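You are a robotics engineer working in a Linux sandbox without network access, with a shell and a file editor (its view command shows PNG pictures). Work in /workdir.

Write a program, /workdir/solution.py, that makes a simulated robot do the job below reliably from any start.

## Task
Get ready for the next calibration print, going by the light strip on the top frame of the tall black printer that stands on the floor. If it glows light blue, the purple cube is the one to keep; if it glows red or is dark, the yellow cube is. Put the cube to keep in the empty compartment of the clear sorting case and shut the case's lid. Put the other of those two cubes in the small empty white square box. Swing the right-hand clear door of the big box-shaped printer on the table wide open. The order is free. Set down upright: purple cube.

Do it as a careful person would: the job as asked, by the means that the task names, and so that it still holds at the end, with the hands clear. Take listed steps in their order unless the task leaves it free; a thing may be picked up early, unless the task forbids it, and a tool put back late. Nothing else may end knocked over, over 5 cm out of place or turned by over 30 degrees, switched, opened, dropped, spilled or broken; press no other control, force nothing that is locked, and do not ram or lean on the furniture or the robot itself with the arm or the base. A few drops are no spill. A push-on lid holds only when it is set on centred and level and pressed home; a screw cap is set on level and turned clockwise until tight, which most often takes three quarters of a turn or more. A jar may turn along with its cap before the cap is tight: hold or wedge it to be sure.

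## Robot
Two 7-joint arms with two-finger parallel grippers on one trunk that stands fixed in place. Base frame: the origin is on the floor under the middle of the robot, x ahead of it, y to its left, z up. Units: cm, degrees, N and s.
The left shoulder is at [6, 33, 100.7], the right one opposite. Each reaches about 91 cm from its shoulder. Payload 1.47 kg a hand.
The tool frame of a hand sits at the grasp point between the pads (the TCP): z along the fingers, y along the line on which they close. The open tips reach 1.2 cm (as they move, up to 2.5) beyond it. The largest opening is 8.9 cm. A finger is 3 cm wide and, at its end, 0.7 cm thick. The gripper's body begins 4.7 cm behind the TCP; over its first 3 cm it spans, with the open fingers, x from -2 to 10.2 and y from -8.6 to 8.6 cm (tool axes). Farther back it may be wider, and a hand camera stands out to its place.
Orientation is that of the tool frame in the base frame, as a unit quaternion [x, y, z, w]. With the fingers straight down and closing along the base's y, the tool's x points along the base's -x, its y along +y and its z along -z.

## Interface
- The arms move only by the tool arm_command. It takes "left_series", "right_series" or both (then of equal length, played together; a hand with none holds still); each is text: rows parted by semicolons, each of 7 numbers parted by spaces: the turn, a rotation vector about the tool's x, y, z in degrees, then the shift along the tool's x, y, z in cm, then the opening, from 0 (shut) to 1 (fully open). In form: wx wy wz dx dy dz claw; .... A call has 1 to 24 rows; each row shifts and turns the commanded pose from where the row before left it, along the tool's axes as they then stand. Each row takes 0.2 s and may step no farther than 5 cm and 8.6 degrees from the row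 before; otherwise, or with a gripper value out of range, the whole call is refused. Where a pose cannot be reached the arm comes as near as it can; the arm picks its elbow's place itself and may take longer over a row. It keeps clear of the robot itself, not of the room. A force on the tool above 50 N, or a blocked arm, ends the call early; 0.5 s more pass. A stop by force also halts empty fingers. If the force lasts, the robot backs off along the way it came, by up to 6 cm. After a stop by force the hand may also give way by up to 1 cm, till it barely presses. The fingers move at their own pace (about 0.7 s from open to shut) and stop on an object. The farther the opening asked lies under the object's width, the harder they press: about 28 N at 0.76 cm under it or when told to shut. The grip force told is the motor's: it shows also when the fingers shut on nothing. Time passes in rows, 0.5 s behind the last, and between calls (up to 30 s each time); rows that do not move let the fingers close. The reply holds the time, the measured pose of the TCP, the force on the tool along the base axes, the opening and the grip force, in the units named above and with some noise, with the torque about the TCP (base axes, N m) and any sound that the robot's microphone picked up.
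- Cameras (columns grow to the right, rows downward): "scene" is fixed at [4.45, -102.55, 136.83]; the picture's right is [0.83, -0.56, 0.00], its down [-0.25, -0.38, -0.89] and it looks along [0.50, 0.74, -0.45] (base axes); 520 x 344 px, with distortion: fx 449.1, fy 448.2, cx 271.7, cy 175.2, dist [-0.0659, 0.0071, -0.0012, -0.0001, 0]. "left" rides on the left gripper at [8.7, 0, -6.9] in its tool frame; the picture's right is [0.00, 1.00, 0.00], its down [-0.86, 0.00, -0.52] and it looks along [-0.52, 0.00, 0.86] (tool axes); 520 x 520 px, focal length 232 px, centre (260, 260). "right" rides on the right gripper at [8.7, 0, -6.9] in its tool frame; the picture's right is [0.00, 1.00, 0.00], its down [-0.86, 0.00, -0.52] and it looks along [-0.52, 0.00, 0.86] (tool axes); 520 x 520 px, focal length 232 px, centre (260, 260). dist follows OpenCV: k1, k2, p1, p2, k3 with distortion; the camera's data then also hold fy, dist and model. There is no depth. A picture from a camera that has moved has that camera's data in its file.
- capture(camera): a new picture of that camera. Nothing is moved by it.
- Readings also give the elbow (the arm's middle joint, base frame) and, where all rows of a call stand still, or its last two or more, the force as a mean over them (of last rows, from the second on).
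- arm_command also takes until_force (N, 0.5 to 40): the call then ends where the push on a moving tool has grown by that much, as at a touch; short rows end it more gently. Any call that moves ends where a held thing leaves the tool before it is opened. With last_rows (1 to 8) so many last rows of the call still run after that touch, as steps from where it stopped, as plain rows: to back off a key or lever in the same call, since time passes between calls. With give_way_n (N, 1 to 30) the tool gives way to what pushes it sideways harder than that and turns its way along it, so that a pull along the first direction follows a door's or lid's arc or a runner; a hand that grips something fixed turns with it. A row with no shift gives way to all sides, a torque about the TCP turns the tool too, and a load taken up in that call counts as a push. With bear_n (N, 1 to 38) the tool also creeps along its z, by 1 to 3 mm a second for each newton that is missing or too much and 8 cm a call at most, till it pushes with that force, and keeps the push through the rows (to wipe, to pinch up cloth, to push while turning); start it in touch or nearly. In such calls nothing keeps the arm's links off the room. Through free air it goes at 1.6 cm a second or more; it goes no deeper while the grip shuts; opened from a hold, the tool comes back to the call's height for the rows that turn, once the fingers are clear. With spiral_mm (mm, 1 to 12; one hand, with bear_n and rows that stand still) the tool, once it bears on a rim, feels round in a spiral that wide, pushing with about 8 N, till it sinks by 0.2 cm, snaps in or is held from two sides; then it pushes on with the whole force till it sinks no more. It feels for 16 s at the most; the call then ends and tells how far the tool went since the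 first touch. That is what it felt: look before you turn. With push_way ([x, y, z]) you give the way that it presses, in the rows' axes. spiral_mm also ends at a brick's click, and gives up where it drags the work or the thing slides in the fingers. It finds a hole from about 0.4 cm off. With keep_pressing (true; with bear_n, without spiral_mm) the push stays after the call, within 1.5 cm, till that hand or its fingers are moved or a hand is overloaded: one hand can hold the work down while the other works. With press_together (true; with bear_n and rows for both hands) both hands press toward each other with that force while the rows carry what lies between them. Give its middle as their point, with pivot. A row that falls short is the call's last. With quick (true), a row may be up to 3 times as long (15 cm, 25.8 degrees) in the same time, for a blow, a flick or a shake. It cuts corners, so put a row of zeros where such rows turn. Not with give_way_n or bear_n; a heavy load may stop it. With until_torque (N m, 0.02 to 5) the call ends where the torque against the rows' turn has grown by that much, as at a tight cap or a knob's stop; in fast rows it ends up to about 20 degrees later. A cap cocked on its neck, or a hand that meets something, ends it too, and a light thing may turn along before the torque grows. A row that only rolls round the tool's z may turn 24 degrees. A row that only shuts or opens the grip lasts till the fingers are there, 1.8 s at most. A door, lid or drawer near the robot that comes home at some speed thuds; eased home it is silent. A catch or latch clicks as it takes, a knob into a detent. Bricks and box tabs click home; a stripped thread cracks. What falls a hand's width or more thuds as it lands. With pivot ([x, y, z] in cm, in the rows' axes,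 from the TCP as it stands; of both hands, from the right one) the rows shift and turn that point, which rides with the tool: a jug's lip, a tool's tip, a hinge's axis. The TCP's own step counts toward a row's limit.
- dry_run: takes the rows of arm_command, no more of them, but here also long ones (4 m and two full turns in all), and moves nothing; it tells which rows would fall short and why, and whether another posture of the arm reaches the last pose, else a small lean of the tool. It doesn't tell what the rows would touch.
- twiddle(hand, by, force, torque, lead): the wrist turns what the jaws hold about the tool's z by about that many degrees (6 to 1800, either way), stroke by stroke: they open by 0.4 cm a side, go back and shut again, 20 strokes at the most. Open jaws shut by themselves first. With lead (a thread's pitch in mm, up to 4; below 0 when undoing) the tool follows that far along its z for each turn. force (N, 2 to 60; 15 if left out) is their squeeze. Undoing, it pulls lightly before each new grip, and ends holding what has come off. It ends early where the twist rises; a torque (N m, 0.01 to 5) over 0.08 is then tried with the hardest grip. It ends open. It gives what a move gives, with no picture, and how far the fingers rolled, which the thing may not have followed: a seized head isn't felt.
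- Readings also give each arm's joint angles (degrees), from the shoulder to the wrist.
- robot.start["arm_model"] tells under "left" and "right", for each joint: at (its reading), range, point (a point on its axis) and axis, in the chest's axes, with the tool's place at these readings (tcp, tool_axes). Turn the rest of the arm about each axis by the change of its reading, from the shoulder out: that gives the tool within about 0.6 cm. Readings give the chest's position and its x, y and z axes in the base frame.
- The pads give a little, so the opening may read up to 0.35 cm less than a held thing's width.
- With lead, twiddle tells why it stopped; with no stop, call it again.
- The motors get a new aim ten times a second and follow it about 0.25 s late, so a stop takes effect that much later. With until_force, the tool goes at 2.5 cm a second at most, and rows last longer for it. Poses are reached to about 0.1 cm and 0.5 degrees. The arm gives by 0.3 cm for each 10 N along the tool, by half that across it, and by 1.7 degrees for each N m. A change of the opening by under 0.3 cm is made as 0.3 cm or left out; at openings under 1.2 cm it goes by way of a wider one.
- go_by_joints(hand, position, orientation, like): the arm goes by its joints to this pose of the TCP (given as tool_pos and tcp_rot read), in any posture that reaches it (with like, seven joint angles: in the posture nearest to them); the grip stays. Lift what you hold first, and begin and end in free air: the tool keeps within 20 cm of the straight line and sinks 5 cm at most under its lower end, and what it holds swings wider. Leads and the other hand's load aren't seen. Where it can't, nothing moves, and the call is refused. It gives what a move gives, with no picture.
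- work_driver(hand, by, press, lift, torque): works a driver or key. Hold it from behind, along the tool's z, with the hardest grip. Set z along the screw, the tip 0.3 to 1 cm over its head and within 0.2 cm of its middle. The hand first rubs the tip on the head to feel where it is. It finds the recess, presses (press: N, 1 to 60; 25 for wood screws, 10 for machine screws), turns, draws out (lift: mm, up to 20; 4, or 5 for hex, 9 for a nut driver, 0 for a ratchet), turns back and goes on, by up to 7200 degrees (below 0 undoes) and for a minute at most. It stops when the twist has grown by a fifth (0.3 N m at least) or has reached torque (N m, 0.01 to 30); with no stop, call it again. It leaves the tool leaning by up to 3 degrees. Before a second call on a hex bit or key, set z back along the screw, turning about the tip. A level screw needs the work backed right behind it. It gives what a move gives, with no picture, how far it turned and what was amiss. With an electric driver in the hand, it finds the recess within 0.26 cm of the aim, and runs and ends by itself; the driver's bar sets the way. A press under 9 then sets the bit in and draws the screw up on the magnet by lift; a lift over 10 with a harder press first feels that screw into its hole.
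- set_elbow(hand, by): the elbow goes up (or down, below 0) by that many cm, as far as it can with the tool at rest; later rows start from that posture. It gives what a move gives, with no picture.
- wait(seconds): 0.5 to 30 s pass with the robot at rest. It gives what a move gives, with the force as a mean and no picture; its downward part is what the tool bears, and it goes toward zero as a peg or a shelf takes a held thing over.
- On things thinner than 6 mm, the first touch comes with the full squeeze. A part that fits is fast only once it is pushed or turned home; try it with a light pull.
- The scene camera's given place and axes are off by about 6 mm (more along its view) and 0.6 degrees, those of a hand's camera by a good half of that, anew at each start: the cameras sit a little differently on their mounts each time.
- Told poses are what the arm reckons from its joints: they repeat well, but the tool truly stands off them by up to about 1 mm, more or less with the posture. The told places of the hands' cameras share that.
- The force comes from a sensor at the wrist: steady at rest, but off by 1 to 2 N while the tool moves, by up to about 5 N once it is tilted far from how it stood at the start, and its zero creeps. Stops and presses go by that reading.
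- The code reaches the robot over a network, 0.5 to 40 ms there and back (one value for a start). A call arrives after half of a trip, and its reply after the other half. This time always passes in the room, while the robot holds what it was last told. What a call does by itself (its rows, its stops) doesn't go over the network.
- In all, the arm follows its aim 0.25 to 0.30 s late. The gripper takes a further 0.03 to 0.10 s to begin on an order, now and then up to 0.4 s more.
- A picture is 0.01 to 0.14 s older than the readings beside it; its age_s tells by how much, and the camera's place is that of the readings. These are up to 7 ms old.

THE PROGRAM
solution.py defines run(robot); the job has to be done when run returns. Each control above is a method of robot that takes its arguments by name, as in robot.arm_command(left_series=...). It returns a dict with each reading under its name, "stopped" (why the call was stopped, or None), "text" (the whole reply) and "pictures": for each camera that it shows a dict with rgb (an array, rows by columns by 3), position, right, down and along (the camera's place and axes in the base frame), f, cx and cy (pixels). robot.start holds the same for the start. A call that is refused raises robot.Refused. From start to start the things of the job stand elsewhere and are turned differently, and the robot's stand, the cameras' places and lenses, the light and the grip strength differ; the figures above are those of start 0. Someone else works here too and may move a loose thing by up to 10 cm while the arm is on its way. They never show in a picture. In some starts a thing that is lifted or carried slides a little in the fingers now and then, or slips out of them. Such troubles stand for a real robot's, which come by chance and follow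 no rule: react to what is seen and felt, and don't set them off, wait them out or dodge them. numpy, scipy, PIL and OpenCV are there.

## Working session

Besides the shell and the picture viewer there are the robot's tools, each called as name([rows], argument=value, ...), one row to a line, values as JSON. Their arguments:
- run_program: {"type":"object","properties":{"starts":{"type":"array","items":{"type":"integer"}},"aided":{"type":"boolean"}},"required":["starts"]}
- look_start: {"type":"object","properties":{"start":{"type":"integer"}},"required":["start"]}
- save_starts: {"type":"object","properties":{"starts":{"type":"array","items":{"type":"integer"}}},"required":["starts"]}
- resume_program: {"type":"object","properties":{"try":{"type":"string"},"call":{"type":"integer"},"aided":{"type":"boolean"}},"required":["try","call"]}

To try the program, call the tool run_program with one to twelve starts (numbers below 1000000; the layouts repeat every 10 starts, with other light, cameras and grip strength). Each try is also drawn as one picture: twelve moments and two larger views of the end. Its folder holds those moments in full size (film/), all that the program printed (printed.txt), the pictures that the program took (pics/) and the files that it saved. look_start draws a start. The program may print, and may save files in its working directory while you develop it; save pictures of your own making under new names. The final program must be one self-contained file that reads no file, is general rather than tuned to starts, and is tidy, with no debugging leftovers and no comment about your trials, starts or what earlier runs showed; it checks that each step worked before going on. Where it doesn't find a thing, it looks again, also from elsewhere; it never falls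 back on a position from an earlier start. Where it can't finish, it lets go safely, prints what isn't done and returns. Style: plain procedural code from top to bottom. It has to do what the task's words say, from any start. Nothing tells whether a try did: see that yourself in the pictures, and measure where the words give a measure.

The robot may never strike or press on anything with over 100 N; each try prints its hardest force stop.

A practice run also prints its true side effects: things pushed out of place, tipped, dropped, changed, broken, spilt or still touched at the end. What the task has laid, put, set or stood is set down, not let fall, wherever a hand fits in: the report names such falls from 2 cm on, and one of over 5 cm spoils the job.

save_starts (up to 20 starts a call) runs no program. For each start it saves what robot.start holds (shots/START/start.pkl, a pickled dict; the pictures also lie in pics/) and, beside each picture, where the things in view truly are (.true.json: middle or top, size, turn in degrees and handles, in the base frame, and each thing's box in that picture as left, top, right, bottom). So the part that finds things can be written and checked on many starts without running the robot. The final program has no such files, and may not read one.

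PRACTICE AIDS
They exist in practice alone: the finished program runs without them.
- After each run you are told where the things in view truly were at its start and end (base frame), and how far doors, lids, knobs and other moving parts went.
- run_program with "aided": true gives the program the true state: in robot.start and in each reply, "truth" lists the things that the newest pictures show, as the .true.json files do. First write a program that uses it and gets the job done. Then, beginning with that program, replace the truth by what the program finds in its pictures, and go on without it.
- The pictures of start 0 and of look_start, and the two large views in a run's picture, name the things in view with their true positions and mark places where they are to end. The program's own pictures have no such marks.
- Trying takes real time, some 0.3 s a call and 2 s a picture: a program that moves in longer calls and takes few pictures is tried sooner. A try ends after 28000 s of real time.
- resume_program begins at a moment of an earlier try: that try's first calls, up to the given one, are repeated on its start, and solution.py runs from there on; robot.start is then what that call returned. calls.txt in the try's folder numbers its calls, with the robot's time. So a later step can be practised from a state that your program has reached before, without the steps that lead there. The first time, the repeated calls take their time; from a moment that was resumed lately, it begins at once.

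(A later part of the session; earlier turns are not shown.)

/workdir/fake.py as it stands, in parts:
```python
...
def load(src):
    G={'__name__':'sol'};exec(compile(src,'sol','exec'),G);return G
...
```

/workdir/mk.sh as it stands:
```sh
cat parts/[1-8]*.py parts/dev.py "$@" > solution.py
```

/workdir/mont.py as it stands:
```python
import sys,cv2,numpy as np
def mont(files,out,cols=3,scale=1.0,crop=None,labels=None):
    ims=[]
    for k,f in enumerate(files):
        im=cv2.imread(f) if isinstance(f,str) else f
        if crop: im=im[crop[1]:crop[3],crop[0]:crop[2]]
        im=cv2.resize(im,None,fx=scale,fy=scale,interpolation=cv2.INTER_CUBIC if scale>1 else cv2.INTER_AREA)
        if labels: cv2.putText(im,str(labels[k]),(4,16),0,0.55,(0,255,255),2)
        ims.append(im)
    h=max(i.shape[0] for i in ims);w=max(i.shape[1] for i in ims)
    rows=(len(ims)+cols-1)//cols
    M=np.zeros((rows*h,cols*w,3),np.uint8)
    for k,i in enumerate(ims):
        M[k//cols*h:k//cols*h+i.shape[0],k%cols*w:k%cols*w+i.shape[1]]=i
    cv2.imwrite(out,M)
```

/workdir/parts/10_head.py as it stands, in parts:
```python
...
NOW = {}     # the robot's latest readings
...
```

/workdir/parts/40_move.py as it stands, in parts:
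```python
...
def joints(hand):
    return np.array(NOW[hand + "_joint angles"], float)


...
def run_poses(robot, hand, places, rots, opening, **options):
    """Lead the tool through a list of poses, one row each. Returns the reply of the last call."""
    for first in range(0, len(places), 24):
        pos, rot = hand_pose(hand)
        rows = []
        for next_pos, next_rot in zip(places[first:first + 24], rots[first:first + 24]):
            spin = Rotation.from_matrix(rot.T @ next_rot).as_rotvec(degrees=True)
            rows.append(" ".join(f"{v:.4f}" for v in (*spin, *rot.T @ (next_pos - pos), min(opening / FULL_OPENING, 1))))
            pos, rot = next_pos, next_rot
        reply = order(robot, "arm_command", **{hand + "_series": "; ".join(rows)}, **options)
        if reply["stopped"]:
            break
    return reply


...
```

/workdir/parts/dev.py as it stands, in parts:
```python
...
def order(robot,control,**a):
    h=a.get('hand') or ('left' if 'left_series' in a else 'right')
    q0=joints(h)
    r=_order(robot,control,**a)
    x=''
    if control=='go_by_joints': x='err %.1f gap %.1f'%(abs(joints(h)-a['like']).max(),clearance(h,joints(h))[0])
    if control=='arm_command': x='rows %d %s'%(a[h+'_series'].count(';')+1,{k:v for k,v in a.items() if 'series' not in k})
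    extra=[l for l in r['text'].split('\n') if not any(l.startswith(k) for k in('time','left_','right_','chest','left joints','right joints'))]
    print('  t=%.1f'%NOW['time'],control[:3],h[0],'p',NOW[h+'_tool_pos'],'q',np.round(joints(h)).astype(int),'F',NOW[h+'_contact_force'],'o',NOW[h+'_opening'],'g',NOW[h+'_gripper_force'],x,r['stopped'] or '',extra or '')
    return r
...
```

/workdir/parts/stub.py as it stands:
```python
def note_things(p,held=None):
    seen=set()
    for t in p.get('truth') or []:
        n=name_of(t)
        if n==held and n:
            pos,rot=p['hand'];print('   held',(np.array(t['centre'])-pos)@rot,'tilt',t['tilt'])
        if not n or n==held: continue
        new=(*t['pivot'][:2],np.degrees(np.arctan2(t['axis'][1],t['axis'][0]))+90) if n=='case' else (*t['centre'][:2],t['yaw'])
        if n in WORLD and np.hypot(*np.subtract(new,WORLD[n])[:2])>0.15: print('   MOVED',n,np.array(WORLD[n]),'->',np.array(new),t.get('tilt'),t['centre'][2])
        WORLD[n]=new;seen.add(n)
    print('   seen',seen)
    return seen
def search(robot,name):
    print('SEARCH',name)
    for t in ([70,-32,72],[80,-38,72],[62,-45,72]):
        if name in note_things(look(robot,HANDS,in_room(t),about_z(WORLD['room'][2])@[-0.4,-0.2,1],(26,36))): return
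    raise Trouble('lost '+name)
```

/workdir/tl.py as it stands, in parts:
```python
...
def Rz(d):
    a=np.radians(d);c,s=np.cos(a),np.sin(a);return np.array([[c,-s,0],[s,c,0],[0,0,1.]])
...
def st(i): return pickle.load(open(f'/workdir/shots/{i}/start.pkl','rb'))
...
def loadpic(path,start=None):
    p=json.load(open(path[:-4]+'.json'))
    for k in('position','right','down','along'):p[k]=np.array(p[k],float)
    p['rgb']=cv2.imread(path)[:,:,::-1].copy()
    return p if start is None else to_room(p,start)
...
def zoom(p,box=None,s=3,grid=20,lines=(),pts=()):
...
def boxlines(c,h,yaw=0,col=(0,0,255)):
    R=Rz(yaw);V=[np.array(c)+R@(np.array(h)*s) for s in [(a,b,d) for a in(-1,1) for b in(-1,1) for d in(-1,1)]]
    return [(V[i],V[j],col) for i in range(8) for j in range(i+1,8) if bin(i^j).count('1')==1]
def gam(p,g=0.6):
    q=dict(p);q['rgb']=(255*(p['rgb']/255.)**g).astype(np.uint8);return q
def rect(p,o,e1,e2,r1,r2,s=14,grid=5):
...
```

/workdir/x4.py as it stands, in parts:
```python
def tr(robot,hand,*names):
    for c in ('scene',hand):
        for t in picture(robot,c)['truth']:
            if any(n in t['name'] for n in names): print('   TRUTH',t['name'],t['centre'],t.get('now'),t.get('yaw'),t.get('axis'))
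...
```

```bash
cd /workdir && python - <<'EOF'
s=open('parts/40_move.py').read()
s=s.replace('''    for first in range(0, len(places), 24):
''','''    rots = np.broadcast_to(rots, (len(places), 3, 3))
    for first in range(0, len(places), 24):
''')
open('parts/40_move.py','w').write(s)
s=open('parts/dev.py').read()
s=s.replace("r['stopped'] or '',extra or '')","(r['stopped'] or '')[:95],[e for e in extra if e and not e.startswith('stopped')] or '')").replace("'p',NOW[h+'_tool_pos']","np.array(NOW[h+'_tool_pos'])").replace("'q',np.round(joints(h)).astype(int)","' '.join('%d'%v for v in joints(h))")
open('parts/dev.py','w').write(s)
EOF
sh mk.sh parts/stub.py x4.py; sed 's/; the commanded.*//' runs/008_start0/printed.txt | cut -c1-210 | sed -n 2,75p; ls runs/008_start0
```

```text
  t=1.5 go_ l p [36.8, 2.77, 115.46] q [  36   -9    6   96    3   90 -123] F [-0.3, 0.1, 0.0] o 8.89 g 0.0 err 0.4 gap 6.6  
  t=3.3 go_ l p [40.09, 10.51, 113.55] q [  24  -16    7  107    5   84 -122] F [0.2, -0.2, -0.2] o 8.89 g 0.0 err 1.0 gap 6.4  
  t=4.3 go_ l p [41.54, 18.68, 111.07] q [  10  -24    7  118    7   79 -120] F [0.3, -0.1, 0.1] o 8.89 g 0.0 err 1.7 gap 3.6  
  t=5.2 go_ l p [42.68, 26.17, 109.06] q [   1  -27    6  124    6   76 -121] F [0.4, 0.0, 0.3] o 8.89 g 0.1 err 0.4 gap 4.6  
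  t=6.9 go_ l p [41.75, 35.95, 106.3] q [  -7  -31    2  132    2   70 -119] F [0.2, -0.1, 0.3] o 8.89 g 0.1 err 2.0 gap 4.9  
  t=7.9 go_ l p [38.3, 44.72, 103.37] q [ -21  -35    1  140    1   65 -120] F [0.7, 0.2, 0.0] o 8.89 g 0.0 err 0.8 gap 6.6  
  t=11.4 go_ r p [33.88, -25.44, 120.0] q [  51  -26  -22   99  -10  113 -133] F [0.3, -0.5, -0.6] o 8.89 g 0.0 err 0.4 gap 6.7  
  t=12.5 go_ r p [41.1, -27.66, 110.32] q [  36  -10  -24  103   -4  103 -127] F [0.0, -0.6, 0.2] o 8.89 g 0.0 err 0.6 gap 3.0  
  t=13.7 go_ r p [46.34, -30.4, 103.49] q [  31    0  -27  104   -1   93 -110] F [0.5, -0.1, 0.2] o 8.89 g 0.2 err 4.0 gap 5.3  
  t=14.9 go_ r p [50.0, -35.2, 95.63] q [ 17  10 -21 105   2  84 -94] F [0.1, -0.2, 0.6] o 8.89 g 0.0 err 1.0 gap 4.2  
  t=16.3 go_ r p [55.28, -35.51, 91.97] q [ 12  17 -15 103   2  73 -63] F [0.3, -0.3, -0.2] o 8.89 g 0.0 err 0.9 gap 5.6  
  t=17.7 go_ r p [60.13, -35.81, 88.14] q [  6  23 -10 100   3  63 -32] F [1.0, -0.6, 0.7] o 8.89 g 0.0 err 0.9 gap 7.0  
  t=19.0 go_ r p [64.36, -35.97, 84.21] q [ 2 30 -6 98  3 52 -1] F [0.0, -0.3, 0.0] o 8.89 g 0.0 err 0.2 gap 7.0  
  t=23.0 arm r p [63.46, -29.25, 79.56] q [  7  32  -4 102   3  46   6] F [-0.1, -0.2, 0.4] o 8.89 g 0.2 rows 17 {'until_force': 12}  
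  t=24.1 arm r p [63.51, -29.26, 79.54] q [  7  32  -4 102   3  46   6] F [-0.1, -0.4, 0.2] o 3.38 g 0.1 rows 1 {}  
  picture 1 right
   seen {'case', 'purple', 'green', 'yellow', 'box'}
  t=24.9 arm r p [63.44, -29.16, 79.43] q [  7  32  -4 102   3  45   6] F [0.6, 0.3, 0.5] o 3.38 g 0.0 rows 1 {}  
  t=27.5 arm r p [63.46, -29.23, 76.74] q [  7  35  -4 102   3  42   6] F [0.5, -0.6, 0.2] o 3.38 g 0.1 rows 10 {'until_force': 4}  
  t=31.2 arm r p [63.39, -29.2, 74.8] q [  7  38  -4 102   3  40   6] F [0.0, -0.8, 0.2] o 3.38 g 0.0 rows 16 {'until_force': 2.5}  
  t=32.2 arm r p [63.45, -29.22, 74.81] q [  7  38  -3 102   4  40   5] F [0.0, -0.6, 0.8] o 2.01 g 27.9 rows 1 {}  
  t=34.3 arm r p [63.41, -29.23, 79.45] q [  7  32  -4 102   3  46   6] F [0.2, -0.2, 0.1] o 2.01 g 28.4 rows 8 {}  
  t=39.0 arm r p [66.55, -50.2, 79.39] q [-21  42   7  86  -6  52 -78] F [0.4, -0.3, -0.1] o 2.01 g 27.6 rows 19 {}  
  picture 2 right
   held [-0.11 -0.    1.89] tilt 0
   seen {'yellow', 'box', 'case'}
  t=39.8 arm r p [66.52, -50.23, 79.39] q [-21  42   7  86  -6  52 -78] F [0.3, -0.5, 0.0] o 2.01 g 27.7 rows 1 {}  
  t=42.0 arm r p [66.41, -50.23, 76.96] q [-21  44   7  86  -6  50 -78] F [0.0, -0.7, 0.5] o 2.01 g 28.3 rows 8 {'until_force': 4}  
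  t=46.1 arm r p [66.47, -50.23, 75.23] q [-21  46   7  86  -6  48 -78] F [0.0, -0.4, 0.6] o 2.01 g 27.6 rows 19 {'until_force': 2.5} stopped in row 18 (right hand): the force on the tool changed by as much as 
  t=47.0 arm r p [66.46, -50.23, 75.23] q [-21  46   7  86  -6  48 -78] F [-0.1, -0.3, 0.3] o 2.81 g 0.0 rows 1 {}  
  t=49.0 arm r p [66.42, -50.25, 79.45] q [-21  42   7  86  -6  52 -78] F [-0.3, -0.3, -0.1] o 2.81 g 0.1 rows 7 {}  
  t=49.9 arm r p [66.42, -50.24, 79.46] q [-21  42   7  86  -6  52 -78] F [-0.3, 0.0, 0.1] o 4.41 g 0.1 rows 1 {}  
  picture 3 right
   MOVED purple [ 66.55 -50.2  -94.  ] -> [ 66.4 -50.3 -24. ] 0 73.4
   seen {'yellow', 'box', 'purple', 'case'}
  t=55.9 arm r p [59.36, -50.07, 83.99] q [-25  26   8 105  -4  50 -80] F [-0.3, -0.5, -0.5] o 4.41 g 0.1 rows 17 {'until_force': 12}  
  t=58.1 go_ r p [63.65, -43.63, 81.19] q [ -24   29   15  109  -20   35 -115] F [0.0, -0.9, 0.0] o 4.41 g 0.0 err 0.9 gap 4.6  
  t=59.5 go_ r p [66.4, -32.39, 79.72] q [ -24   32   24  114  -36   20 -150] F [0.2, -0.5, 0.0] o 4.41 g 0.0 err 0.6 gap 3.3  
  t=61.2 arm r p [66.41, -32.36, 79.75] q [ -24   32   24  114  -36   20 -150] F [-0.2, -0.1, 0.2] o 3.38 g 0.1 rows 1 {}  
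  picture 4 right
   seen {'case', 'purple', 'green', 'yellow', 'box'}
  t=62.1 arm r p [66.4, -32.34, 79.75] q [ -23   32   24  114  -37   20 -148] F [0.0, -0.5, 0.2] o 3.38 g 0.1 rows 1 {}  
  t=64.4 arm r p [66.43, -32.42, 77.15] q [ -22   35   21  113  -40   17 -147] F [-0.1, -0.3, 0.3] o 3.38 g 0.0 rows 9 {'until_force': 4}  
  t=68.2 arm r p [66.46, -32.4, 75.22] q [ -20   38   18  112  -42   15 -145] F [0.0, -0.2, 0.3] o 3.38 g 0.0 rows 16 {'until_force': 2.5}  
  t=69.1 arm r p [66.46, -32.4, 75.22] q [ -20   38   18  112  -42   15 -145] F [-0.1, -0.4, 0.5] o 2.01 g 27.6 rows 1 {}  
  t=71.2 arm r p [66.41, -32.4, 79.72] q [ -24   32   24  114  -37   20 -149] F [-0.2, -0.4, -0.1] o 2.01 g 27.9 rows 8 {}  
  t=72.9 arm r p [71.83, -32.22, 79.69] q [ -20   40   23   99  -36   27 -148] F [-0.5, -0.4, 0.1] o 0.0 g 22.6 rows 17 {} stopped in row 5 (right hand): the held thing left the tool
  t=74.1 arm r p [71.83, -32.21, 79.71] q [ -20   40   23   99  -36   27 -148] F [0.1, -0.4, -0.2] o 4.41 g 0.0 rows 1 {}  
  picture 5 right
   MOVED yellow [ 72.41 -32.28  -3.  ] -> [ 65.3 -31.1 -14. ] 0 73.0
   seen {'case', 'purple', 'green', 'yellow', 'box'}
  t=79.5 arm r p [70.13, -31.89, 85.55] q [ -24   32   28  104  -31   31 -151] F [-0.5, -0.4, -0.2] o 4.41 g 0.0 rows 13 {'until_force': 12}  
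  t=80.6 go_ r p [68.12, -37.35, 83.55] q [ -24   30   22  109  -31   26 -147] F [-0.2, -0.7, 0.1] o 4.41 g 0.1 err 0.7 gap 6.7  
  t=84.5 arm r p [64.85, -30.89, 79.85] q [ -15   28   17  116  -38   21 -133] F [-0.5, -1.0, 0.0] o 4.41 g 0.0 rows 17 {'until_force': 12}  
  t=85.5 arm r p [64.86, -30.88, 79.88] q [ -15   28   17  116  -38   21 -133] F [-0.4, -0.8, 0.1] o 3.38 g 0.0 rows 1 {}  
  picture 6 right
   seen {'case', 'purple', 'green', 'yellow', 'box'}
  t=86.3 arm r p [64.71, -30.88, 79.77] q [ -15   28   17  117  -38   20 -133] F [-0.3, -0.7, 0.1] o 3.38 g 0.1 rows 1 {}  
  t=88.8 arm r p [64.72, -31.0, 76.95] q [ -13   32   14  116  -42   17 -130] F [-0.2, -0.8, -0.1] o 3.38 g 0.0 rows 10 {'until_force': 4}  
  t=92.4 arm r p [64.74, -31.04, 75.25] q [ -12   34   12  116  -44   15 -128] F [0.1, -0.3, 0.0] o 3.38 g 0.0 rows 15 {'until_force': 2.5}  
  t=93.3 arm r p [64.79, -31.01, 75.27] q [ -11   34   12  115  -44   16 -128] F [0.3, -0.9, 1.0] o 2.01 g 28.1 rows 1 {}  
  t=95.5 arm r p [64.76, -31.02, 79.8] q [ -16   28   18  117  -38   20 -133] F [0.0, -0.6, -0.1] o 2.01 g 27.7 rows 8 {}  
  t=101.1 arm r p [80.9, -31.69, 79.67] q [ -10   57   20   68  -33   41 -146] F [0.0, -0.6, -0.1] o 2.01 g 27.8 rows 24 {}  
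  t=103.1 arm r p [85.81, -32.01, 79.71] q [  -4   75   20   33  -29   55 -153] F [-0.1, -0.4, 0.1] o 2.01 g 28.0 rows 7 {}  
  picture 7 right
   held [ 0.26 -0.05  2.26] tilt 0
   seen {'green', 'box', 'purple', 'case'}
  t=103.9 arm r p [85.7, -31.92, 79.69] q [  -4   74   20   35  -29   54 -153] F [0.0, -0.6, 0.3] o 2.01 g 28.2 rows 1 {}  
  t=106.3 arm r p [85.77, -31.97, 77.31] q [  -4   78   19   33  -29   53 -154] F [-0.2, -0.5, 0.1] o 2.01 g 28.2 rows 8 {'until_force': 4}  
  t=110.4 arm r p [85.8, -31.94, 75.64] q [  -3   80   19   30  -29   53 -154] F [-0.2, -0.5, 0.7] o 2.01 g 27.8 rows 19 {'until_force': 2.5} stopped in row 18 (right hand): the force on the tool changed by as 
  t=111.4 arm r p [85.78, -31.98, 75.6] q [  -3   81   19   30  -29   53 -154] F [-0.1, -0.7, 0.3] o 2.81 g 0.0 rows 1 {}  
  t=113.3 arm r p [85.79, -31.95, 79.7] q [  -4   75   19   33  -29   55 -154] F [-0.1, -0.5, 0.3] o 2.81 g 0.0 rows 7 {}  
  t=114.3 arm r p [85.79, -31.96, 79.73] q [  -4   75   19   33  -29   55 -154] F [-0.1, -0.6, 0.3] o 4.41 g 0.1 rows 1 {}  
  picture 8 right
calls.txt
film
film.png
pics
printed.txt
shot01.pkl
shot02.pkl
shot03.pkl
shot04.pkl
shot05.pkl
shot06.pkl
shot07.pkl
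shot08.pkl
shot09.pkl
solution.py
```

run_program(starts=[0], aided=true)

```text
start 0: the program crashed; ended at 121 s after 67 calls; force stops 0; side effects: none; picture: runs/009_start0/film.png
truly, at the start (base frame, cm): test cube middle [63.4, -29.2, 73.1], turned -94.0 degrees; sorting case compartment top [67.5, -50.8, 72.3], turned -114.0 degrees; sorting case lid middle [75.4, -51.6, 81.0], turned to 100.0 degrees (shut 0.0, open 170.0); test cube middle [67.0, -32.4, 73.0], turned -3.0 degrees; mould box middle [86.3, -32.1, 73.8], turned -116.0 degrees; cube printer right door middle [54.1, -1.0, 103.7], turned to 0.0 degrees (shut 0.0, open 120.0); cube printer left door middle [54.1, 27.7, 103.7], turned to 0.0 degrees (shut 0.0, open 120.0); delta printer plug middle [49.0, -66.6, 115.9], turned -150.0 degrees
truly, at the end (base frame, cm): test cube middle [66.5, -50.3, 73.4], turned -114.0 degrees; sorting case compartment top [67.5, -50.8, 72.3], turned -114.0 degrees; sorting case lid middle [74.4, -51.2, 81.1], turned to 91.0 degrees (shut 0.0, open 170.0); test cube middle [86.2, -32.1, 73.4], turned 0.0 degrees; mould box middle [86.3, -32.1, 73.8], turned -116.0 degrees; cube printer right door middle [54.1, -1.0, 103.7], turned to 0.0 degrees (shut 0.0, open 120.0); printed post middle [82.0, -55.0, 79.5], turned -106.0 degrees; printed post middle [89.5, -55.0, 80.8], turned -106.0 degrees; cap bolt middle [74.3, -42.9, 72.7], turned -98.0 degrees; slot nut middle [72.2, -47.5, 72.5], turned -98.0 degrees; cap bolt middle [71.1, -41.5, 72.7], turned -106.0 degrees; sorting case middle [68.5, -48.5, 73.1], turned -114.0 degrees; hexagon tile middle [88.0, -50.0, 72.1], turned -90.0 degrees; cap bolt middle [68.2, -56.6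, 72.7], turned -98.0 degrees; cap bolt middle [65.0, -55.2, 72.7], turned -106.0 degrees; cap bolt middle [62.2, -53.9, 72.7], turned -114.0 degrees
truly, parts that move: sorting case lid turns from 0 (shut) to 170 (open) degrees: 100 at the start, 91 to 100 on the way, 91 at the end; cube printer right door turns from 0 (shut) to 120 (open) degrees: 0 at the start, 0 to 0 on the way, 0 at the end; cube printer left door turns from 0 (shut) to 120 (open) degrees: 0 at the start, 0 to 0 on the way, 0 at the end
.1, -0.4, -0.2] o 2.01 g 28.3 rows 1 {}  
  t=93.6 arm r [ 85.73 -32.11  77.43] -2 73 7 38 -8 47 3 F [-0.2, -0.3, 0.0] o 2.01 g 28.3 rows 8 {'until_force': 4}  
  t=97.7 arm r [ 85.75 -32.07  75.8 ] -1 76 7 36 -9 47 3 F [-0.3, -0.7, 0.5] o 2.01 g 28.2 rows 20 {'until_force': 2.5} stopped in row 18 (right hand): the force on the tool changed by as much as was asked; the comm 
  t=98.7 arm r [ 85.75 -32.05  75.79] -1 76 7 36 -9 47 3 F [-0.4, -0.6, 0.1] o 2.81 g 0.1 rows 1 {}  
  t=100.8 arm r [ 85.75 -32.03  79.73] -1 71 7 38 -8 50 3 F [-0.3, -0.8, 0.2] o 2.81 g 0.0 rows 7 {}  
  t=101.7 arm r [ 85.75 -32.03  79.73] -1 71 7 38 -8 50 3 F [-0.4, -0.6, 0.1] o 4.41 g 0.0 rows 1 {}  
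  picture 8 right
   MOVED yellow [ 86.37 -32.1   -3.  ] -> [ 86.2 -32.1   0. ] 0 73.4
   seen {'yellow', 'green', 'box', 'purple', 'case'}
{'score': np.float64(2.7042882770527865), 'gap': np.float64(3.333685874938965), 'hand': 'right', 'outside': array([-15.76,  50.05,   9.93,  58.35, -15.3 ,  53.26,  20.77]), 'start': np.float64(120.0), 'side': np.float64(-5.25), 'swivel': np.float64(0.0), 'tilt': np.float64(20.0), 'flipped': np.float64(1.0)}
  t=107.2 arm r [ 83.82 -33.39  87.53] -4 57 7 51 -8 51 3 F [-0.5, -0.2, -0.2] o 4.41 g 0.1 rows 17 {'until_force': 12}  
  t=108.3 arm r [ 83.83 -33.39  87.54] -4 57 7 51 -8 51 3 F [-0.6, -0.3, 0.0] o 0.0 g 20.1 rows 1 {}  
  t=110.2 go_ r [ 79.32 -45.85  99.57] -13 44 9 55 -13 62 20 F [0.0, -0.4, 0.2] o 0.0 g 20.1 err 1.2 gap 7.0  
  t=115.0 arm r [ 80.52 -48.13  91.75] -14 49 8 58 -13 53 20 F [-0.2, -0.8, 0.0] o 0.0 g 20.3 rows 17 {'until_force': 12}  
  picture 9 right
  t=118.3 arm r [ 82.06 -48.77  87.02] -14 57 7 52 -14 51 19 F [-0.1, -0.8, 0.2] o 0.0 g 19.5 rows 13 {'until_force': 3}  
  t=120.8 arm r [ 77.84 -47.    88.33] -15 43 7 74 -14 43 23 F [-0.2, -0.7, 0.0] o 0.0 g 19.7 rows 9 {'until_force': 8}  
  picture 10 scene
Traceback (most recent call last):
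  File "solution.py", line 1083, in run
    tr(robot,hand,'sorting case')
    ~~^^^^^^^^^^^^^^^^^^^^^^^^^^^
  File "solution.py", line 1069, in tr
    if any(n in t['name'] for n in names): print('   TRUTH',t['name'],t['centre'],t.get('now'),t.get('yaw'),t.get('axis'))
                                                                      ~^^^^^^^^^^
KeyError: 'centre'
```

```bash
cd /workdir && sed -i "s/t\['name'\],t\['centre'\],t.get('now')/t['name'],t.get('centre'),t.get('now')/; /put_cube/d" x4.py && sed -i "s/if any(n in t\['name'\] for n in names): print/if t['name'].endswith(names): print/; s/'sorting case')/'sorting case','lid')/g; s/for c in ('scene',hand)/for c in ('scene',)/" x4.py && sh mk.sh parts/stub.py x4.py
```

```text
(no output)
```

run_program(starts=[0], aided=true)

```text
start 0: the program ran to its end; ended at 118 s after 67 calls; force stops 0; side effects: none; picture: runs/010_start0/film.png
truly, at the start (base frame, cm): test cube middle [63.4, -29.2, 73.1], turned -94.0 degrees; sorting case compartment top [67.5, -50.8, 72.3], turned -114.0 degrees; sorting case lid middle [75.4, -51.6, 81.0], turned to 100.0 degrees (shut 0.0, open 170.0); test cube middle [67.0, -32.4, 73.0], turned -3.0 degrees; mould box middle [86.3, -32.1, 73.8], turned -116.0 degrees; cube printer right door middle [54.1, -1.0, 103.7], turned to 0.0 degrees (shut 0.0, open 120.0); cube printer left door middle [54.1, 27.7, 103.7], turned to 0.0 degrees (shut 0.0, open 120.0); delta printer plug middle [49.0, -66.6, 115.9], turned -150.0 degrees
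truly, at the end (base frame, cm): test cube middle [63.4, -29.2, 73.1], turned -94.0 degrees; sorting case compartment top [67.5, -50.8, 72.3], turned -114.0 degrees; sorting case lid middle [68.3, -48.4, 74.4], turned to -0.0 degrees (shut 0.0, open 170.0); test cube middle [67.0, -32.4, 73.0], turned -3.0 degrees; mould box middle [86.3, -32.1, 73.8], turned -116.0 degrees; cube printer right door middle [38.9, -23.4, 103.7], turned to 116.2 degrees (shut 0.0, open 120.0); cube printer left door middle [54.1, 27.7, 103.7], turned to 0.0 degrees (shut 0.0, open 120.0); delta printer plug middle [49.0, -66.6, 115.9], turned -150.0 degrees; hanging socket bar middle [50.5, -69.0, 124.5], turned -150.0 degrees
truly, parts that move: sorting case lid turns from 0 (shut) to 170 (open) degrees: 100 at the start, -0 to 100 on the way, -0 at the end; cube printer right door turns from 0 (shut) to 120 (open) degrees: 0 at the start, 0 to 116.2 on the way, 116.2 at the end; cube printer left door turns from 0 (shut) to 120 (open) degrees: 0 at the start, 0 to 0 on the way, 0 at the end; cube printer bed slides from -40 (shut) to 340 (open) mm: 0.1 at the start, 0.1 to 0.1 on the way, 0.1 at the end
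6.6 arm r [ 36.11   3.96 107.9 ] 4 -40 49 145 32 17 0 F [-3.0, 3.5, -2.4] o 1.79 g 28.3 rows 6 {}  
door 32 F door [-0.69  4.56 -2.4 ] [0.18, -0.15, 0.12] [(2.3, 'handle', 'L8', 'raw 0.8'), (2.8, 'door', 'L7', 'raw 2.0'), (12.0, 'mast', 'L5', 'raw 12.0')]
  t=98.3 arm r [ 32.16  -0.11 107.89] 24 -47 30 155 39 20 -18 F [-3.0, 2.7, -2.0] o 1.79 g 28.3 rows 6 {}  
door 44 F door [-0.28  4.03 -2.  ] [0.13, -0.23, 0.11] [(2.3, 'handle', 'L8', 'raw 0.8'), (2.8, 'door', 'L7', 'raw 2.0'), (16.8, 'delta side 2', 'L1', 'raw 16.8')]
  t=100.1 arm r [ 29.14  -4.86 107.89] 35 -59 14 163 38 29 -33 F [-2.6, 2.2, -2.3] o 1.79 g 28.0 rows 6 {}  
door 56 F door [ 0.37  3.39 -2.3 ] [-0.04, -0.23, 0.2] [(2.2, 'handle', 'L8', 'raw 0.7'), (2.8, 'door', 'L7', 'raw 2.0'), (16.8, 'delta side 2', 'L1', 'raw 16.8')]
  t=101.8 arm r [ 27.17 -10.22 107.89] 36 -71 -3 166 31 45 -48 F [1.2, 0.4, -9.6] o 1.79 g 27.7 rows 6 {}  
door 68 F door [ 0.82 -0.96 -9.6 ] [-0.01, -0.24, -0.02] [(2.2, 'handle', 'L8', 'raw 0.7'), (2.8, 'door', 'L7', 'raw 2.0'), (16.8, 'delta side 2', 'L1', 'raw 16.8')]
  t=103.6 arm r [ 26.36 -15.77 107.91] 35 -74 -20 163 22 61 -61 F [4.3, 1.0, -10.5] o 1.79 g 27.3 rows 6 {}  
door 80 F door [  1.73  -4.06 -10.5 ] [0.0, -0.03, 0.15] [(2.2, 'handle', 'L8', 'raw 0.7'), (2.7, 'door', 'L7', 'raw 1.9'), (16.8, 'delta side 2', 'L1', 'raw 16.8')]
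  t=105.3 arm r [ 26.72 -21.54 107.91] 37 -70 -35 154 14 75 -74 F [2.0, 0.8, -11.9] o 1.79 g 27.9 rows 6 {}  
door 92 F door [  0.73  -2.03 -11.9 ] [0.04, -0.16, -0.16] [(2.3, 'handle', 'L8', 'raw 0.8'), (2.8, 'door', 'L7', 'raw 2.0'), (16.8, 'delta side 2', 'L1', 'raw 16.8')]
  t=107.1 arm r [ 28.26 -26.92 107.91] 46 -64 -47 142 7 87 -85 F [4.0, 2.7, -15.7] o 1.79 g 28.0 rows 6 {}  
door 104 F door [  1.65  -4.53 -15.7 ] [0.02, -0.14, -0.05] [(2.2, 'handle', 'L8', 'raw 0.7'), (2.7, 'door', 'L7', 'raw 1.9'), (14.4, 'delta side 2', 'L7', 'raw 13.6')]
  t=108.9 arm r [ 30.92 -31.98 107.94] 58 -58 -59 127 2 98 -95 F [3.7, 4.6, -15.0] o 1.79 g 27.9 rows 6 {}  
door 116 F door [  2.51  -5.34 -15.  ] [-0.06, -0.06, 0.08] [(2.3, 'handle', 'L8', 'raw 0.8'), (2.9, 'door', 'L7', 'raw 2.1'), (12.6, 'socket bar', 'L5', 'raw 12.6')]
  t=110.2 arm r [ 30.88 -31.98 107.95] 59 -58 -59 127 2 98 -96 F [-0.9, 0.9, -0.5] o 4.98 g 0.0 rows 1 {}  
  t=112.6 arm r [ 32.17 -34.88 111.05] 62 -56 -61 117 2 105 -95 F [-0.9, 0.7, -0.8] o 4.98 g 0.1 rows 9 {}  
  picture 14 scene
   TRUTH cube printer right door [38.9, -23.4, 103.7] 116.2 None [0.0, 0.0, 1.0]
```

```bash
cd /workdir && d=$(ls -d runs/* | tail -1); echo $d; grep -v "go_\|picture" $d/printed.txt | cut -c1-230 | tail -70
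```

```text
runs/010_start0
  t=26.7 arm r [ 80.58 -48.15  91.49] 1 51 -21 58 14 53 7 F [0.2, -0.7, 0.1] o 0.0 g 22.8 rows 17 {'until_force': 12}  
  t=29.9 arm r [ 82.02 -48.77  86.93] 0 58 -20 52 15 51 8 F [0.2, -0.7, 0.2] o 0.0 g 22.2 rows 13 {'until_force': 3}  
  t=32.6 arm r [ 77.83 -46.94  88.36] 4 45 -21 74 14 43 7 F [-0.1, -0.2, 0.4] o 0.0 g 22.7 rows 9 {'until_force': 8}  
   TRUTH sorting case lid [74.4, -51.2, 81.1] 91.0 None [0.41, 0.91, 0.0]
   TRUTH sorting case [68.5, -48.5, 73.1] None -114.0 None
  t=35.0 arm r [ 74.34 -45.42  88.04] 8 37 -22 87 13 37 7 F [-0.1, -0.8, 0.4] o 0.0 g 22.7 rows 9 {'until_force': 8}  
   TRUTH sorting case lid [72.6, -50.4, 80.8] 73.8 None [0.41, 0.91, 0.0]
   TRUTH sorting case [68.5, -48.5, 73.1] None -114.0 None
  t=38.1 arm r [ 71.11 -43.9   86.28] 11 33 -23 99 12 31 9 F [0.0, -0.8, -0.1] o 0.0 g 22.8 rows 9 {'until_force': 8}  
   TRUTH sorting case lid [70.7, -49.5, 79.7] 52.8 None [0.41, 0.91, 0.0]
   TRUTH sorting case [68.5, -48.5, 73.1] None -114.0 None
  t=41.4 arm r [ 68.61 -42.8   83.78] 13 31 -23 107 11 24 10 F [0.0, -0.8, 0.2] o 0.0 g 22.6 rows 9 {'until_force': 8}  
   TRUTH sorting case lid [68.8, -48.6, 77.0] 23.5 None [0.41, 0.91, 0.0]
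   TRUTH sorting case [68.5, -48.5, 73.1] None -114.0 None
  t=43.8 arm r [ 67.01 -42.2   80.06] 13 32 -21 111 13 19 8 F [-0.3, -0.4, 0.2] o 0.0 g 22.6 rows 9 {'until_force': 8}  
   TRUTH sorting case lid [68.3, -48.4, 74.7] 2.6 None [0.41, 0.91, 0.0]
   TRUTH sorting case [68.5, -48.5, 73.1] None -114.0 None
  t=50.3 arm r [ 66.93 -42.08  77.81] 12 35 -19 111 14 16 8 F [0.2, -0.6, 1.4] o 0.0 g 22.1 rows 24 {'until_force': 2} stopped in row 24 (right hand): the force on the tool changed by as much as was asked; the comm 
h [ 0.2  -0.1   0.59]
   TRUTH sorting case lid [68.3, -48.4, 74.7] 2.5 None [0.41, 0.91, 0.0]
   TRUTH sorting case [68.5, -48.5, 73.1] None -114.0 None
  t=52.2 arm r [ 66.88 -42.05  77.8 ] 12 35 -19 111 14 16 8 F [-0.1, -0.9, 2.3] o 0.0 g 22.1 rows 21 {'until_force': 5} stopped in row 7 (right hand): the force on the tool changed by as much as was asked; the comma 
h [ 0.15 -0.07  0.58]
   TRUTH sorting case lid [68.3, -48.4, 74.7] 2.5 None [0.41, 0.91, 0.0]
   TRUTH sorting case [68.5, -48.5, 73.1] None -114.0 None
  t=54.9 arm r [ 66.86 -42.04  77.78] 12 35 -19 111 14 16 8 F [-0.7, -0.9, 3.4] o 0.0 g 21.7 rows 20 {'until_force': 10} stopped in row 11 (right hand): the force on the tool changed by as much as was asked; the comm 
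h [ 0.13 -0.06  0.56]
   TRUTH sorting case lid [68.3, -48.4, 74.7] 2.4 None [0.41, 0.91, 0.0]
   TRUTH sorting case [68.5, -48.5, 73.1] None -114.0 None
  t=59.5 arm r [ 66.87 -42.03  77.31] 11 35 -19 111 14 15 8 F [-0.6, -0.3, 2.5] o 0.0 g 22.2 rows 20 {'until_force': 15} stopped in row 20 (right hand): the force on the tool changed by as much as was asked; the comm ['heard: clic
h [ 0.14 -0.05  0.09]
   TRUTH sorting case lid [68.3, -48.4, 74.4] -0.0 None [0.41, 0.91, 0.0]
   TRUTH sorting case [68.6, -48.5, 73.1] None -114.0 None
  t=62.7 arm r [ 66.86 -42.05  82.32] 14 29 -22 112 11 21 9 F [0.1, -0.5, 0.3] o 0.0 g 22.8 rows 9 {}  
   TRUTH sorting case lid [68.3, -48.4, 74.4] -0.0 None [0.41, 0.91, 0.0]
   TRUTH sorting case [68.6, -48.5, 73.1] None -114.0 None
{'score': np.float64(14.589832715606889), 'gap': np.float64(2.26983380317688), 'hand': 'right', 'outside': array([-46.39, -51.57,  80.32, 109.42,  24.07,  40.68,  35.8 ]), 'end': np.float64(116.0), 'final': array([ 62.38, -56.63, 
  t=68.5 arm r [ 66.85 -42.05  82.3 ] 14 29 -22 112 11 21 9 F [0.1, -0.7, 0.1] o 5.02 g 0.1 rows 1 {}  
  t=82.1 arm r [ 46.71  10.1  110.5 ] -46 -51 80 109 24 40 35 F [-0.7, -0.2, 0.0] o 5.02 g 0.1 rows 12 {'until_force': 12}  
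  t=84.9 arm r [ 49.8    9.95 107.94] -52 -50 85 109 25 35 35 F [-0.8, -0.3, -0.1] o 5.02 g 0.0 rows 11 {'until_force': 4}  
  t=86.0 arm r [ 49.82  10.02 107.91] -52 -51 85 108 25 36 35 F [-1.3, 1.8, 0.1] o 1.79 g 28.7 rows 1 {}  
  t=87.8 arm r [ 49.76  10.   107.91] -52 -50 85 109 25 35 34 F [8.8, 6.6, -0.2] o 1.79 g 27.5 rows 6 {}  
door 1 F door [ 8.91  6.45 -0.2 ] [0.13, -0.24, -0.11] [(2.0, 'handle', 'L8', 'raw 0.5'), (2.5, 'door', 'L7', 'raw 1.7'), (2.9, 'printer', 'L7', 'raw 2.1')]
  t=89.6 arm r [ 48.55   9.82 107.93] -49 -49 84 111 25 34 33 F [-0.4, 2.2, 0.0] o 1.79 g 28.1 rows 6 {}  
door 2 F door [-0.32  2.21  0.  ] [0.19, -0.09, 0.14] [(2.5, 'handle', 'L8', 'raw 1.0'), (3.1, 'door', 'L7', 'raw 2.3'), (3.6, 'mast', 'L3', 'raw 3.6')]
  t=91.3 arm r [ 47.91   9.68 107.89] -46 -48 83 114 25 32 31 F [-1.2, 2.6, -0.4] o 1.79 g 27.7 rows 6 {}  
door 4 F door [-1.02  2.68 -0.4 ] [0.1, -0.11, -0.03] [(2.3, 'handle', 'L8', 'raw 0.8'), (2.9, 'door', 'L7', 'raw 2.1'), (4.2, 'mast', 'L3', 'raw 4.2')]
  t=93.1 arm r [ 46.13   9.24 107.9 ] -40 -46 80 119 25 28 28 F [-1.5, 2.9, 0.1] o 1.79 g 27.9 rows 6 {}  
door 8 F door [-1.08  3.08  0.1 ] [0.03, -0.1, -0.02] [(2.2, 'handle', 'L8', 'raw 0.7'), (2.8, 'door', 'L7', 'raw 2.0'), (3.5, 'mast', 'L4', 'raw 3.5')]
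  t=94.8 arm r [ 40.85   7.16 107.89] -19 -41 67 133 27 20 15 F [-1.8, 3.5, -1.2] o 1.79 g 28.2 rows 6 {}  
door 20 F door [-0.49  3.9  -1.2 ] [-0.02, 0.05, 0.14] [(2.2, 'handle', 'L8', 'raw 0.7'), (2.8, 'door', 'L7', 'raw 2.0'), (6.4, 'mast', 'L4', 'raw 6.4')]
  t=96.6 arm r [ 36.11   3.96 107.9 ] 4 -40 49 145 32 17 0 F [-3.0, 3.5, -2.4] o 1.79 g 28.3 rows 6 {}  
door 32 F door [-0.69  4.56 -2.4 ] [0.18, -0.15, 0.12] [(2.3, 'handle', 'L8', 'raw 0.8'), (2.8, 'door', 'L7', 'raw 2.0'), (12.0, 'mast', 'L5', 'raw 12.0')]
  t=98.3 arm r [ 32.16  -0.11 107.89] 24 -47 30 155 39 20 -18 F [-3.0, 2.7, -2.0] o 1.79 g 28.3 rows 6 {}  
door 44 F door [-0.28  4.03 -2.  ] [0.13, -0.23, 0.11] [(2.3, 'handle', 'L8', 'raw 0.8'), (2.8, 'door', 'L7', 'raw 2.0'), (16.8, 'delta side 2', 'L1', 'raw 16.8')]
  t=100.1 arm r [ 29.14  -4.86 107.89] 35 -59 14 163 38 29 -33 F [-2.6, 2.2, -2.3] o 1.79 g 28.0 rows 6 {}  
door 56 F door [ 0.37  3.39 -2.3 ] [-0.04, -0.23, 0.2] [(2.2, 'handle', 'L8', 'raw 0.7'), (2.8, 'door', 'L7', 'raw 2.0'), (16.8, 'delta side 2', 'L1', 'raw 16.8')]
  t=101.8 arm r [ 27.17 -10.22 107.89] 36 -71 -3 166 31 45 -48 F [1.2, 0.4, -9.6] o 1.79 g 27.7 rows 6 {}  
door 68 F door [ 0.82 -0.96 -9.6 ] [-0.01, -0.24, -0.02] [(2.2, 'handle', 'L8', 'raw 0.7'), (2.8, 'door', 'L7', 'raw 2.0'), (16.8, 'delta side 2', 'L1', 'raw 16.8')]
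  t=103.6 arm r [ 26.36 -15.77 107.91] 35 -74 -20 163 22 61 -61 F [4.3, 1.0, -10.5] o 1.79 g 27.3 rows 6 {}  
door 80 F door [  1.73  -4.06 -10.5 ] [0.0, -0.03, 0.15] [(2.2, 'handle', 'L8', 'raw 0.7'), (2.7, 'door', 'L7', 'raw 1.9'), (16.8, 'delta side 2', 'L1', 'raw 16.8')]
  t=105.3 arm r [ 26.72 -21.54 107.91] 37 -70 -35 154 14 75 -74 F [2.0, 0.8, -11.9] o 1.79 g 27.9 rows 6 {}  
door 92 F door [  0.73  -2.03 -11.9 ] [0.04, -0.16, -0.16] [(2.3, 'handle', 'L8', 'raw 0.8'), (2.8, 'door', 'L7', 'raw 2.0'), (16.8, 'delta side 2', 'L1', 'raw 16.8')]
  t=107.1 arm r [ 28.26 -26.92 107.91] 46 -64 -47 142 7 87 -85 F [4.0, 2.7, -15.7] o 1.79 g 28.0 rows 6 {}  
door 104 F door [  1.65  -4.53 -15.7 ] [0.02, -0.14, -0.05] [(2.2, 'handle', 'L8', 'raw 0.7'), (2.7, 'door', 'L7', 'raw 1.9'), (14.4, 'delta side 2', 'L7', 'raw 13.6')]
  t=108.9 arm r [ 30.92 -31.98 107.94] 58 -58 -59 127 2 98 -95 F [3.7, 4.6, -15.0] o 1.79 g 27.9 rows 6 {}  
door 116 F door [  2.51  -5.34 -15.  ] [-0.06, -0.06, 0.08] [(2.3, 'handle', 'L8', 'raw 0.8'), (2.9, 'door', 'L7', 'raw 2.1'), (12.6, 'socket bar', 'L5', 'raw 12.6')]
  t=110.2 arm r [ 30.88 -31.98 107.95] 59 -58 -59 127 2 98 -96 F [-0.9, 0.9, -0.5] o 4.98 g 0.0 rows 1 {}  
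  t=112.6 arm r [ 32.17 -34.88 111.05] 62 -56 -61 117 2 105 -95 F [-0.9, 0.7, -0.8] o 4.98 g 0.1 rows 9 {}  
   TRUTH cube printer right door [38.9, -23.4, 103.7] 116.2 None [0.0, 0.0, 1.0]
```

```bash
cd /workdir && cat > t10.py <<'EOF'
from tl import *
ps=[loadpic(f'runs/004_start0/pics/{n}_right.png') for n in ('024','027','030')]+[pickle.load(open(f'runs/008_start0/shot0{n}.pkl','rb')) for n in (1,2,3)]
R=Rz(156);ims=[]
for p in ps:
    for k in('position','right','down','along'):p[k]=np.array(p[k],float)
    im=rect(p,(74.3,-51.1,74.2),R[:,1],R[:,0],(-13,13),(-3,16),s=20,grid=0)
    g=cv2.cvtColor(im,cv2.COLOR_BGR2GRAY).astype(np.float32)
    d=np.log(cv2.GaussianBlur(g,(0,0),1.2)+10)-np.log(cv2.GaussianBlur(g,(0,0),5)+10)
    ims.append(im);ims.append(cv2.cvtColor(np.clip(128+d*1500,0,255).astype(np.uint8),cv2.COLOR_GRAY2BGR))
mont([ims[i] for i in (0,2,4,1,3,5,6,8,10,7,9,11)],'v/a.png',3)
EOF
python t10.py
```

```text
(no output)
```

View /workdir/v/a.png

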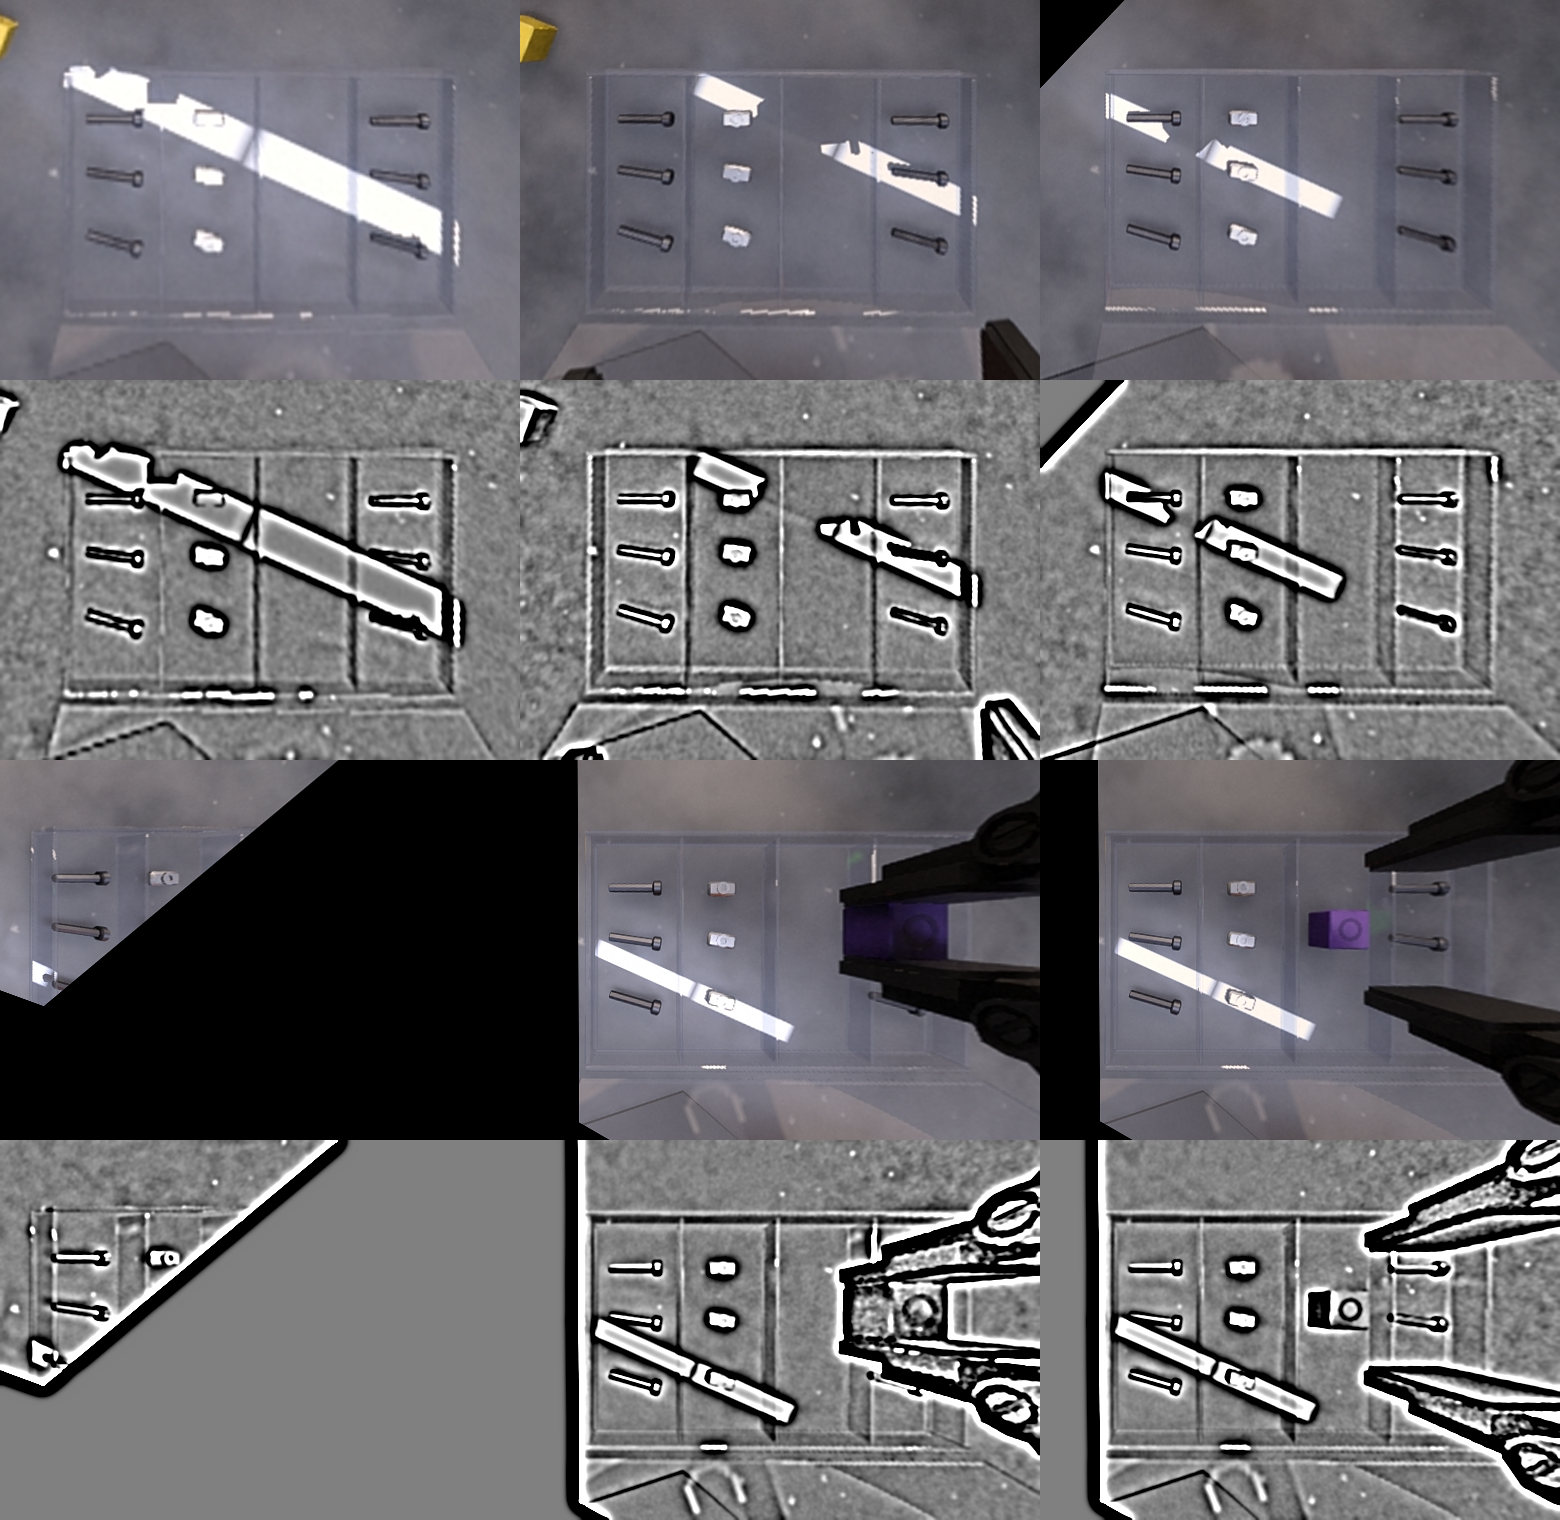

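```bash
cd /workdir && cat > t11.py <<'EOF'
from tl import *
ims=[]
for i,h in ((0,'left'),(3,'right'),(7,'left'),(12,'right')):
    s=st(i);p=dict(s['pictures'][h]);R=Rot.from_quat(s[h+'_tcp_rot']).as_matrix();P=np.array(s[h+'_tool_pos'])
    p['position']=R.T@(np.array(p['position'])-P)
    for k in('right','down','along'):p[k]=R.T@np.array(p[k])
    print(i,h,p['position'].round(2),p['along'].round(3),p['f'],p['cx'],p['cy'],p['rgb'].shape,s[h+'_opening'],[k for k in p])
    L=[]
    for sg in(1,-1): L+=boxlines((0,sg*(4.445+.325),1.2-2),(1.5,.325,2))
    ims.append(zoom(gam(p,.55),(60,280,460,470),s=2,grid=0,lines=L))
    ims.append(zoom(gam(p,.55),(60,280,460,470),s=2,grid=0))
mont(ims,'v/a.png',2)
EOF
python t11.py
```

```text
0 left [ 8.6   0.04 -6.98] [-0.516 -0.002  0.856] 232.1 260.0 260.0 (520, 520, 3) 8.89 ['position', 'right', 'down', 'along', 'f', 'cx', 'cy', 'age_s', 'rgb']
3 right [ 8.73  0.01 -6.94] [-0.517  0.001  0.856] 232.1 260.0 260.0 (520, 520, 3) 8.87 ['position', 'right', 'down', 'along', 'f', 'cx', 'cy', 'age_s', 'rgb']
7 left [ 8.61  0.02 -6.99] [-0.517 -0.     0.856] 232.1 260.0 260.0 (520, 520, 3) 8.9 ['position', 'right', 'down', 'along', 'f', 'cx', 'cy', 'age_s', 'rgb']
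12 right [ 8.65 -0.04 -6.97] [-0.518  0.001  0.856] 232.1 260.0 260.0 (520, 520, 3) 8.88 ['position', 'right', 'down', 'along', 'f', 'cx', 'cy', 'age_s', 'rgb']
```

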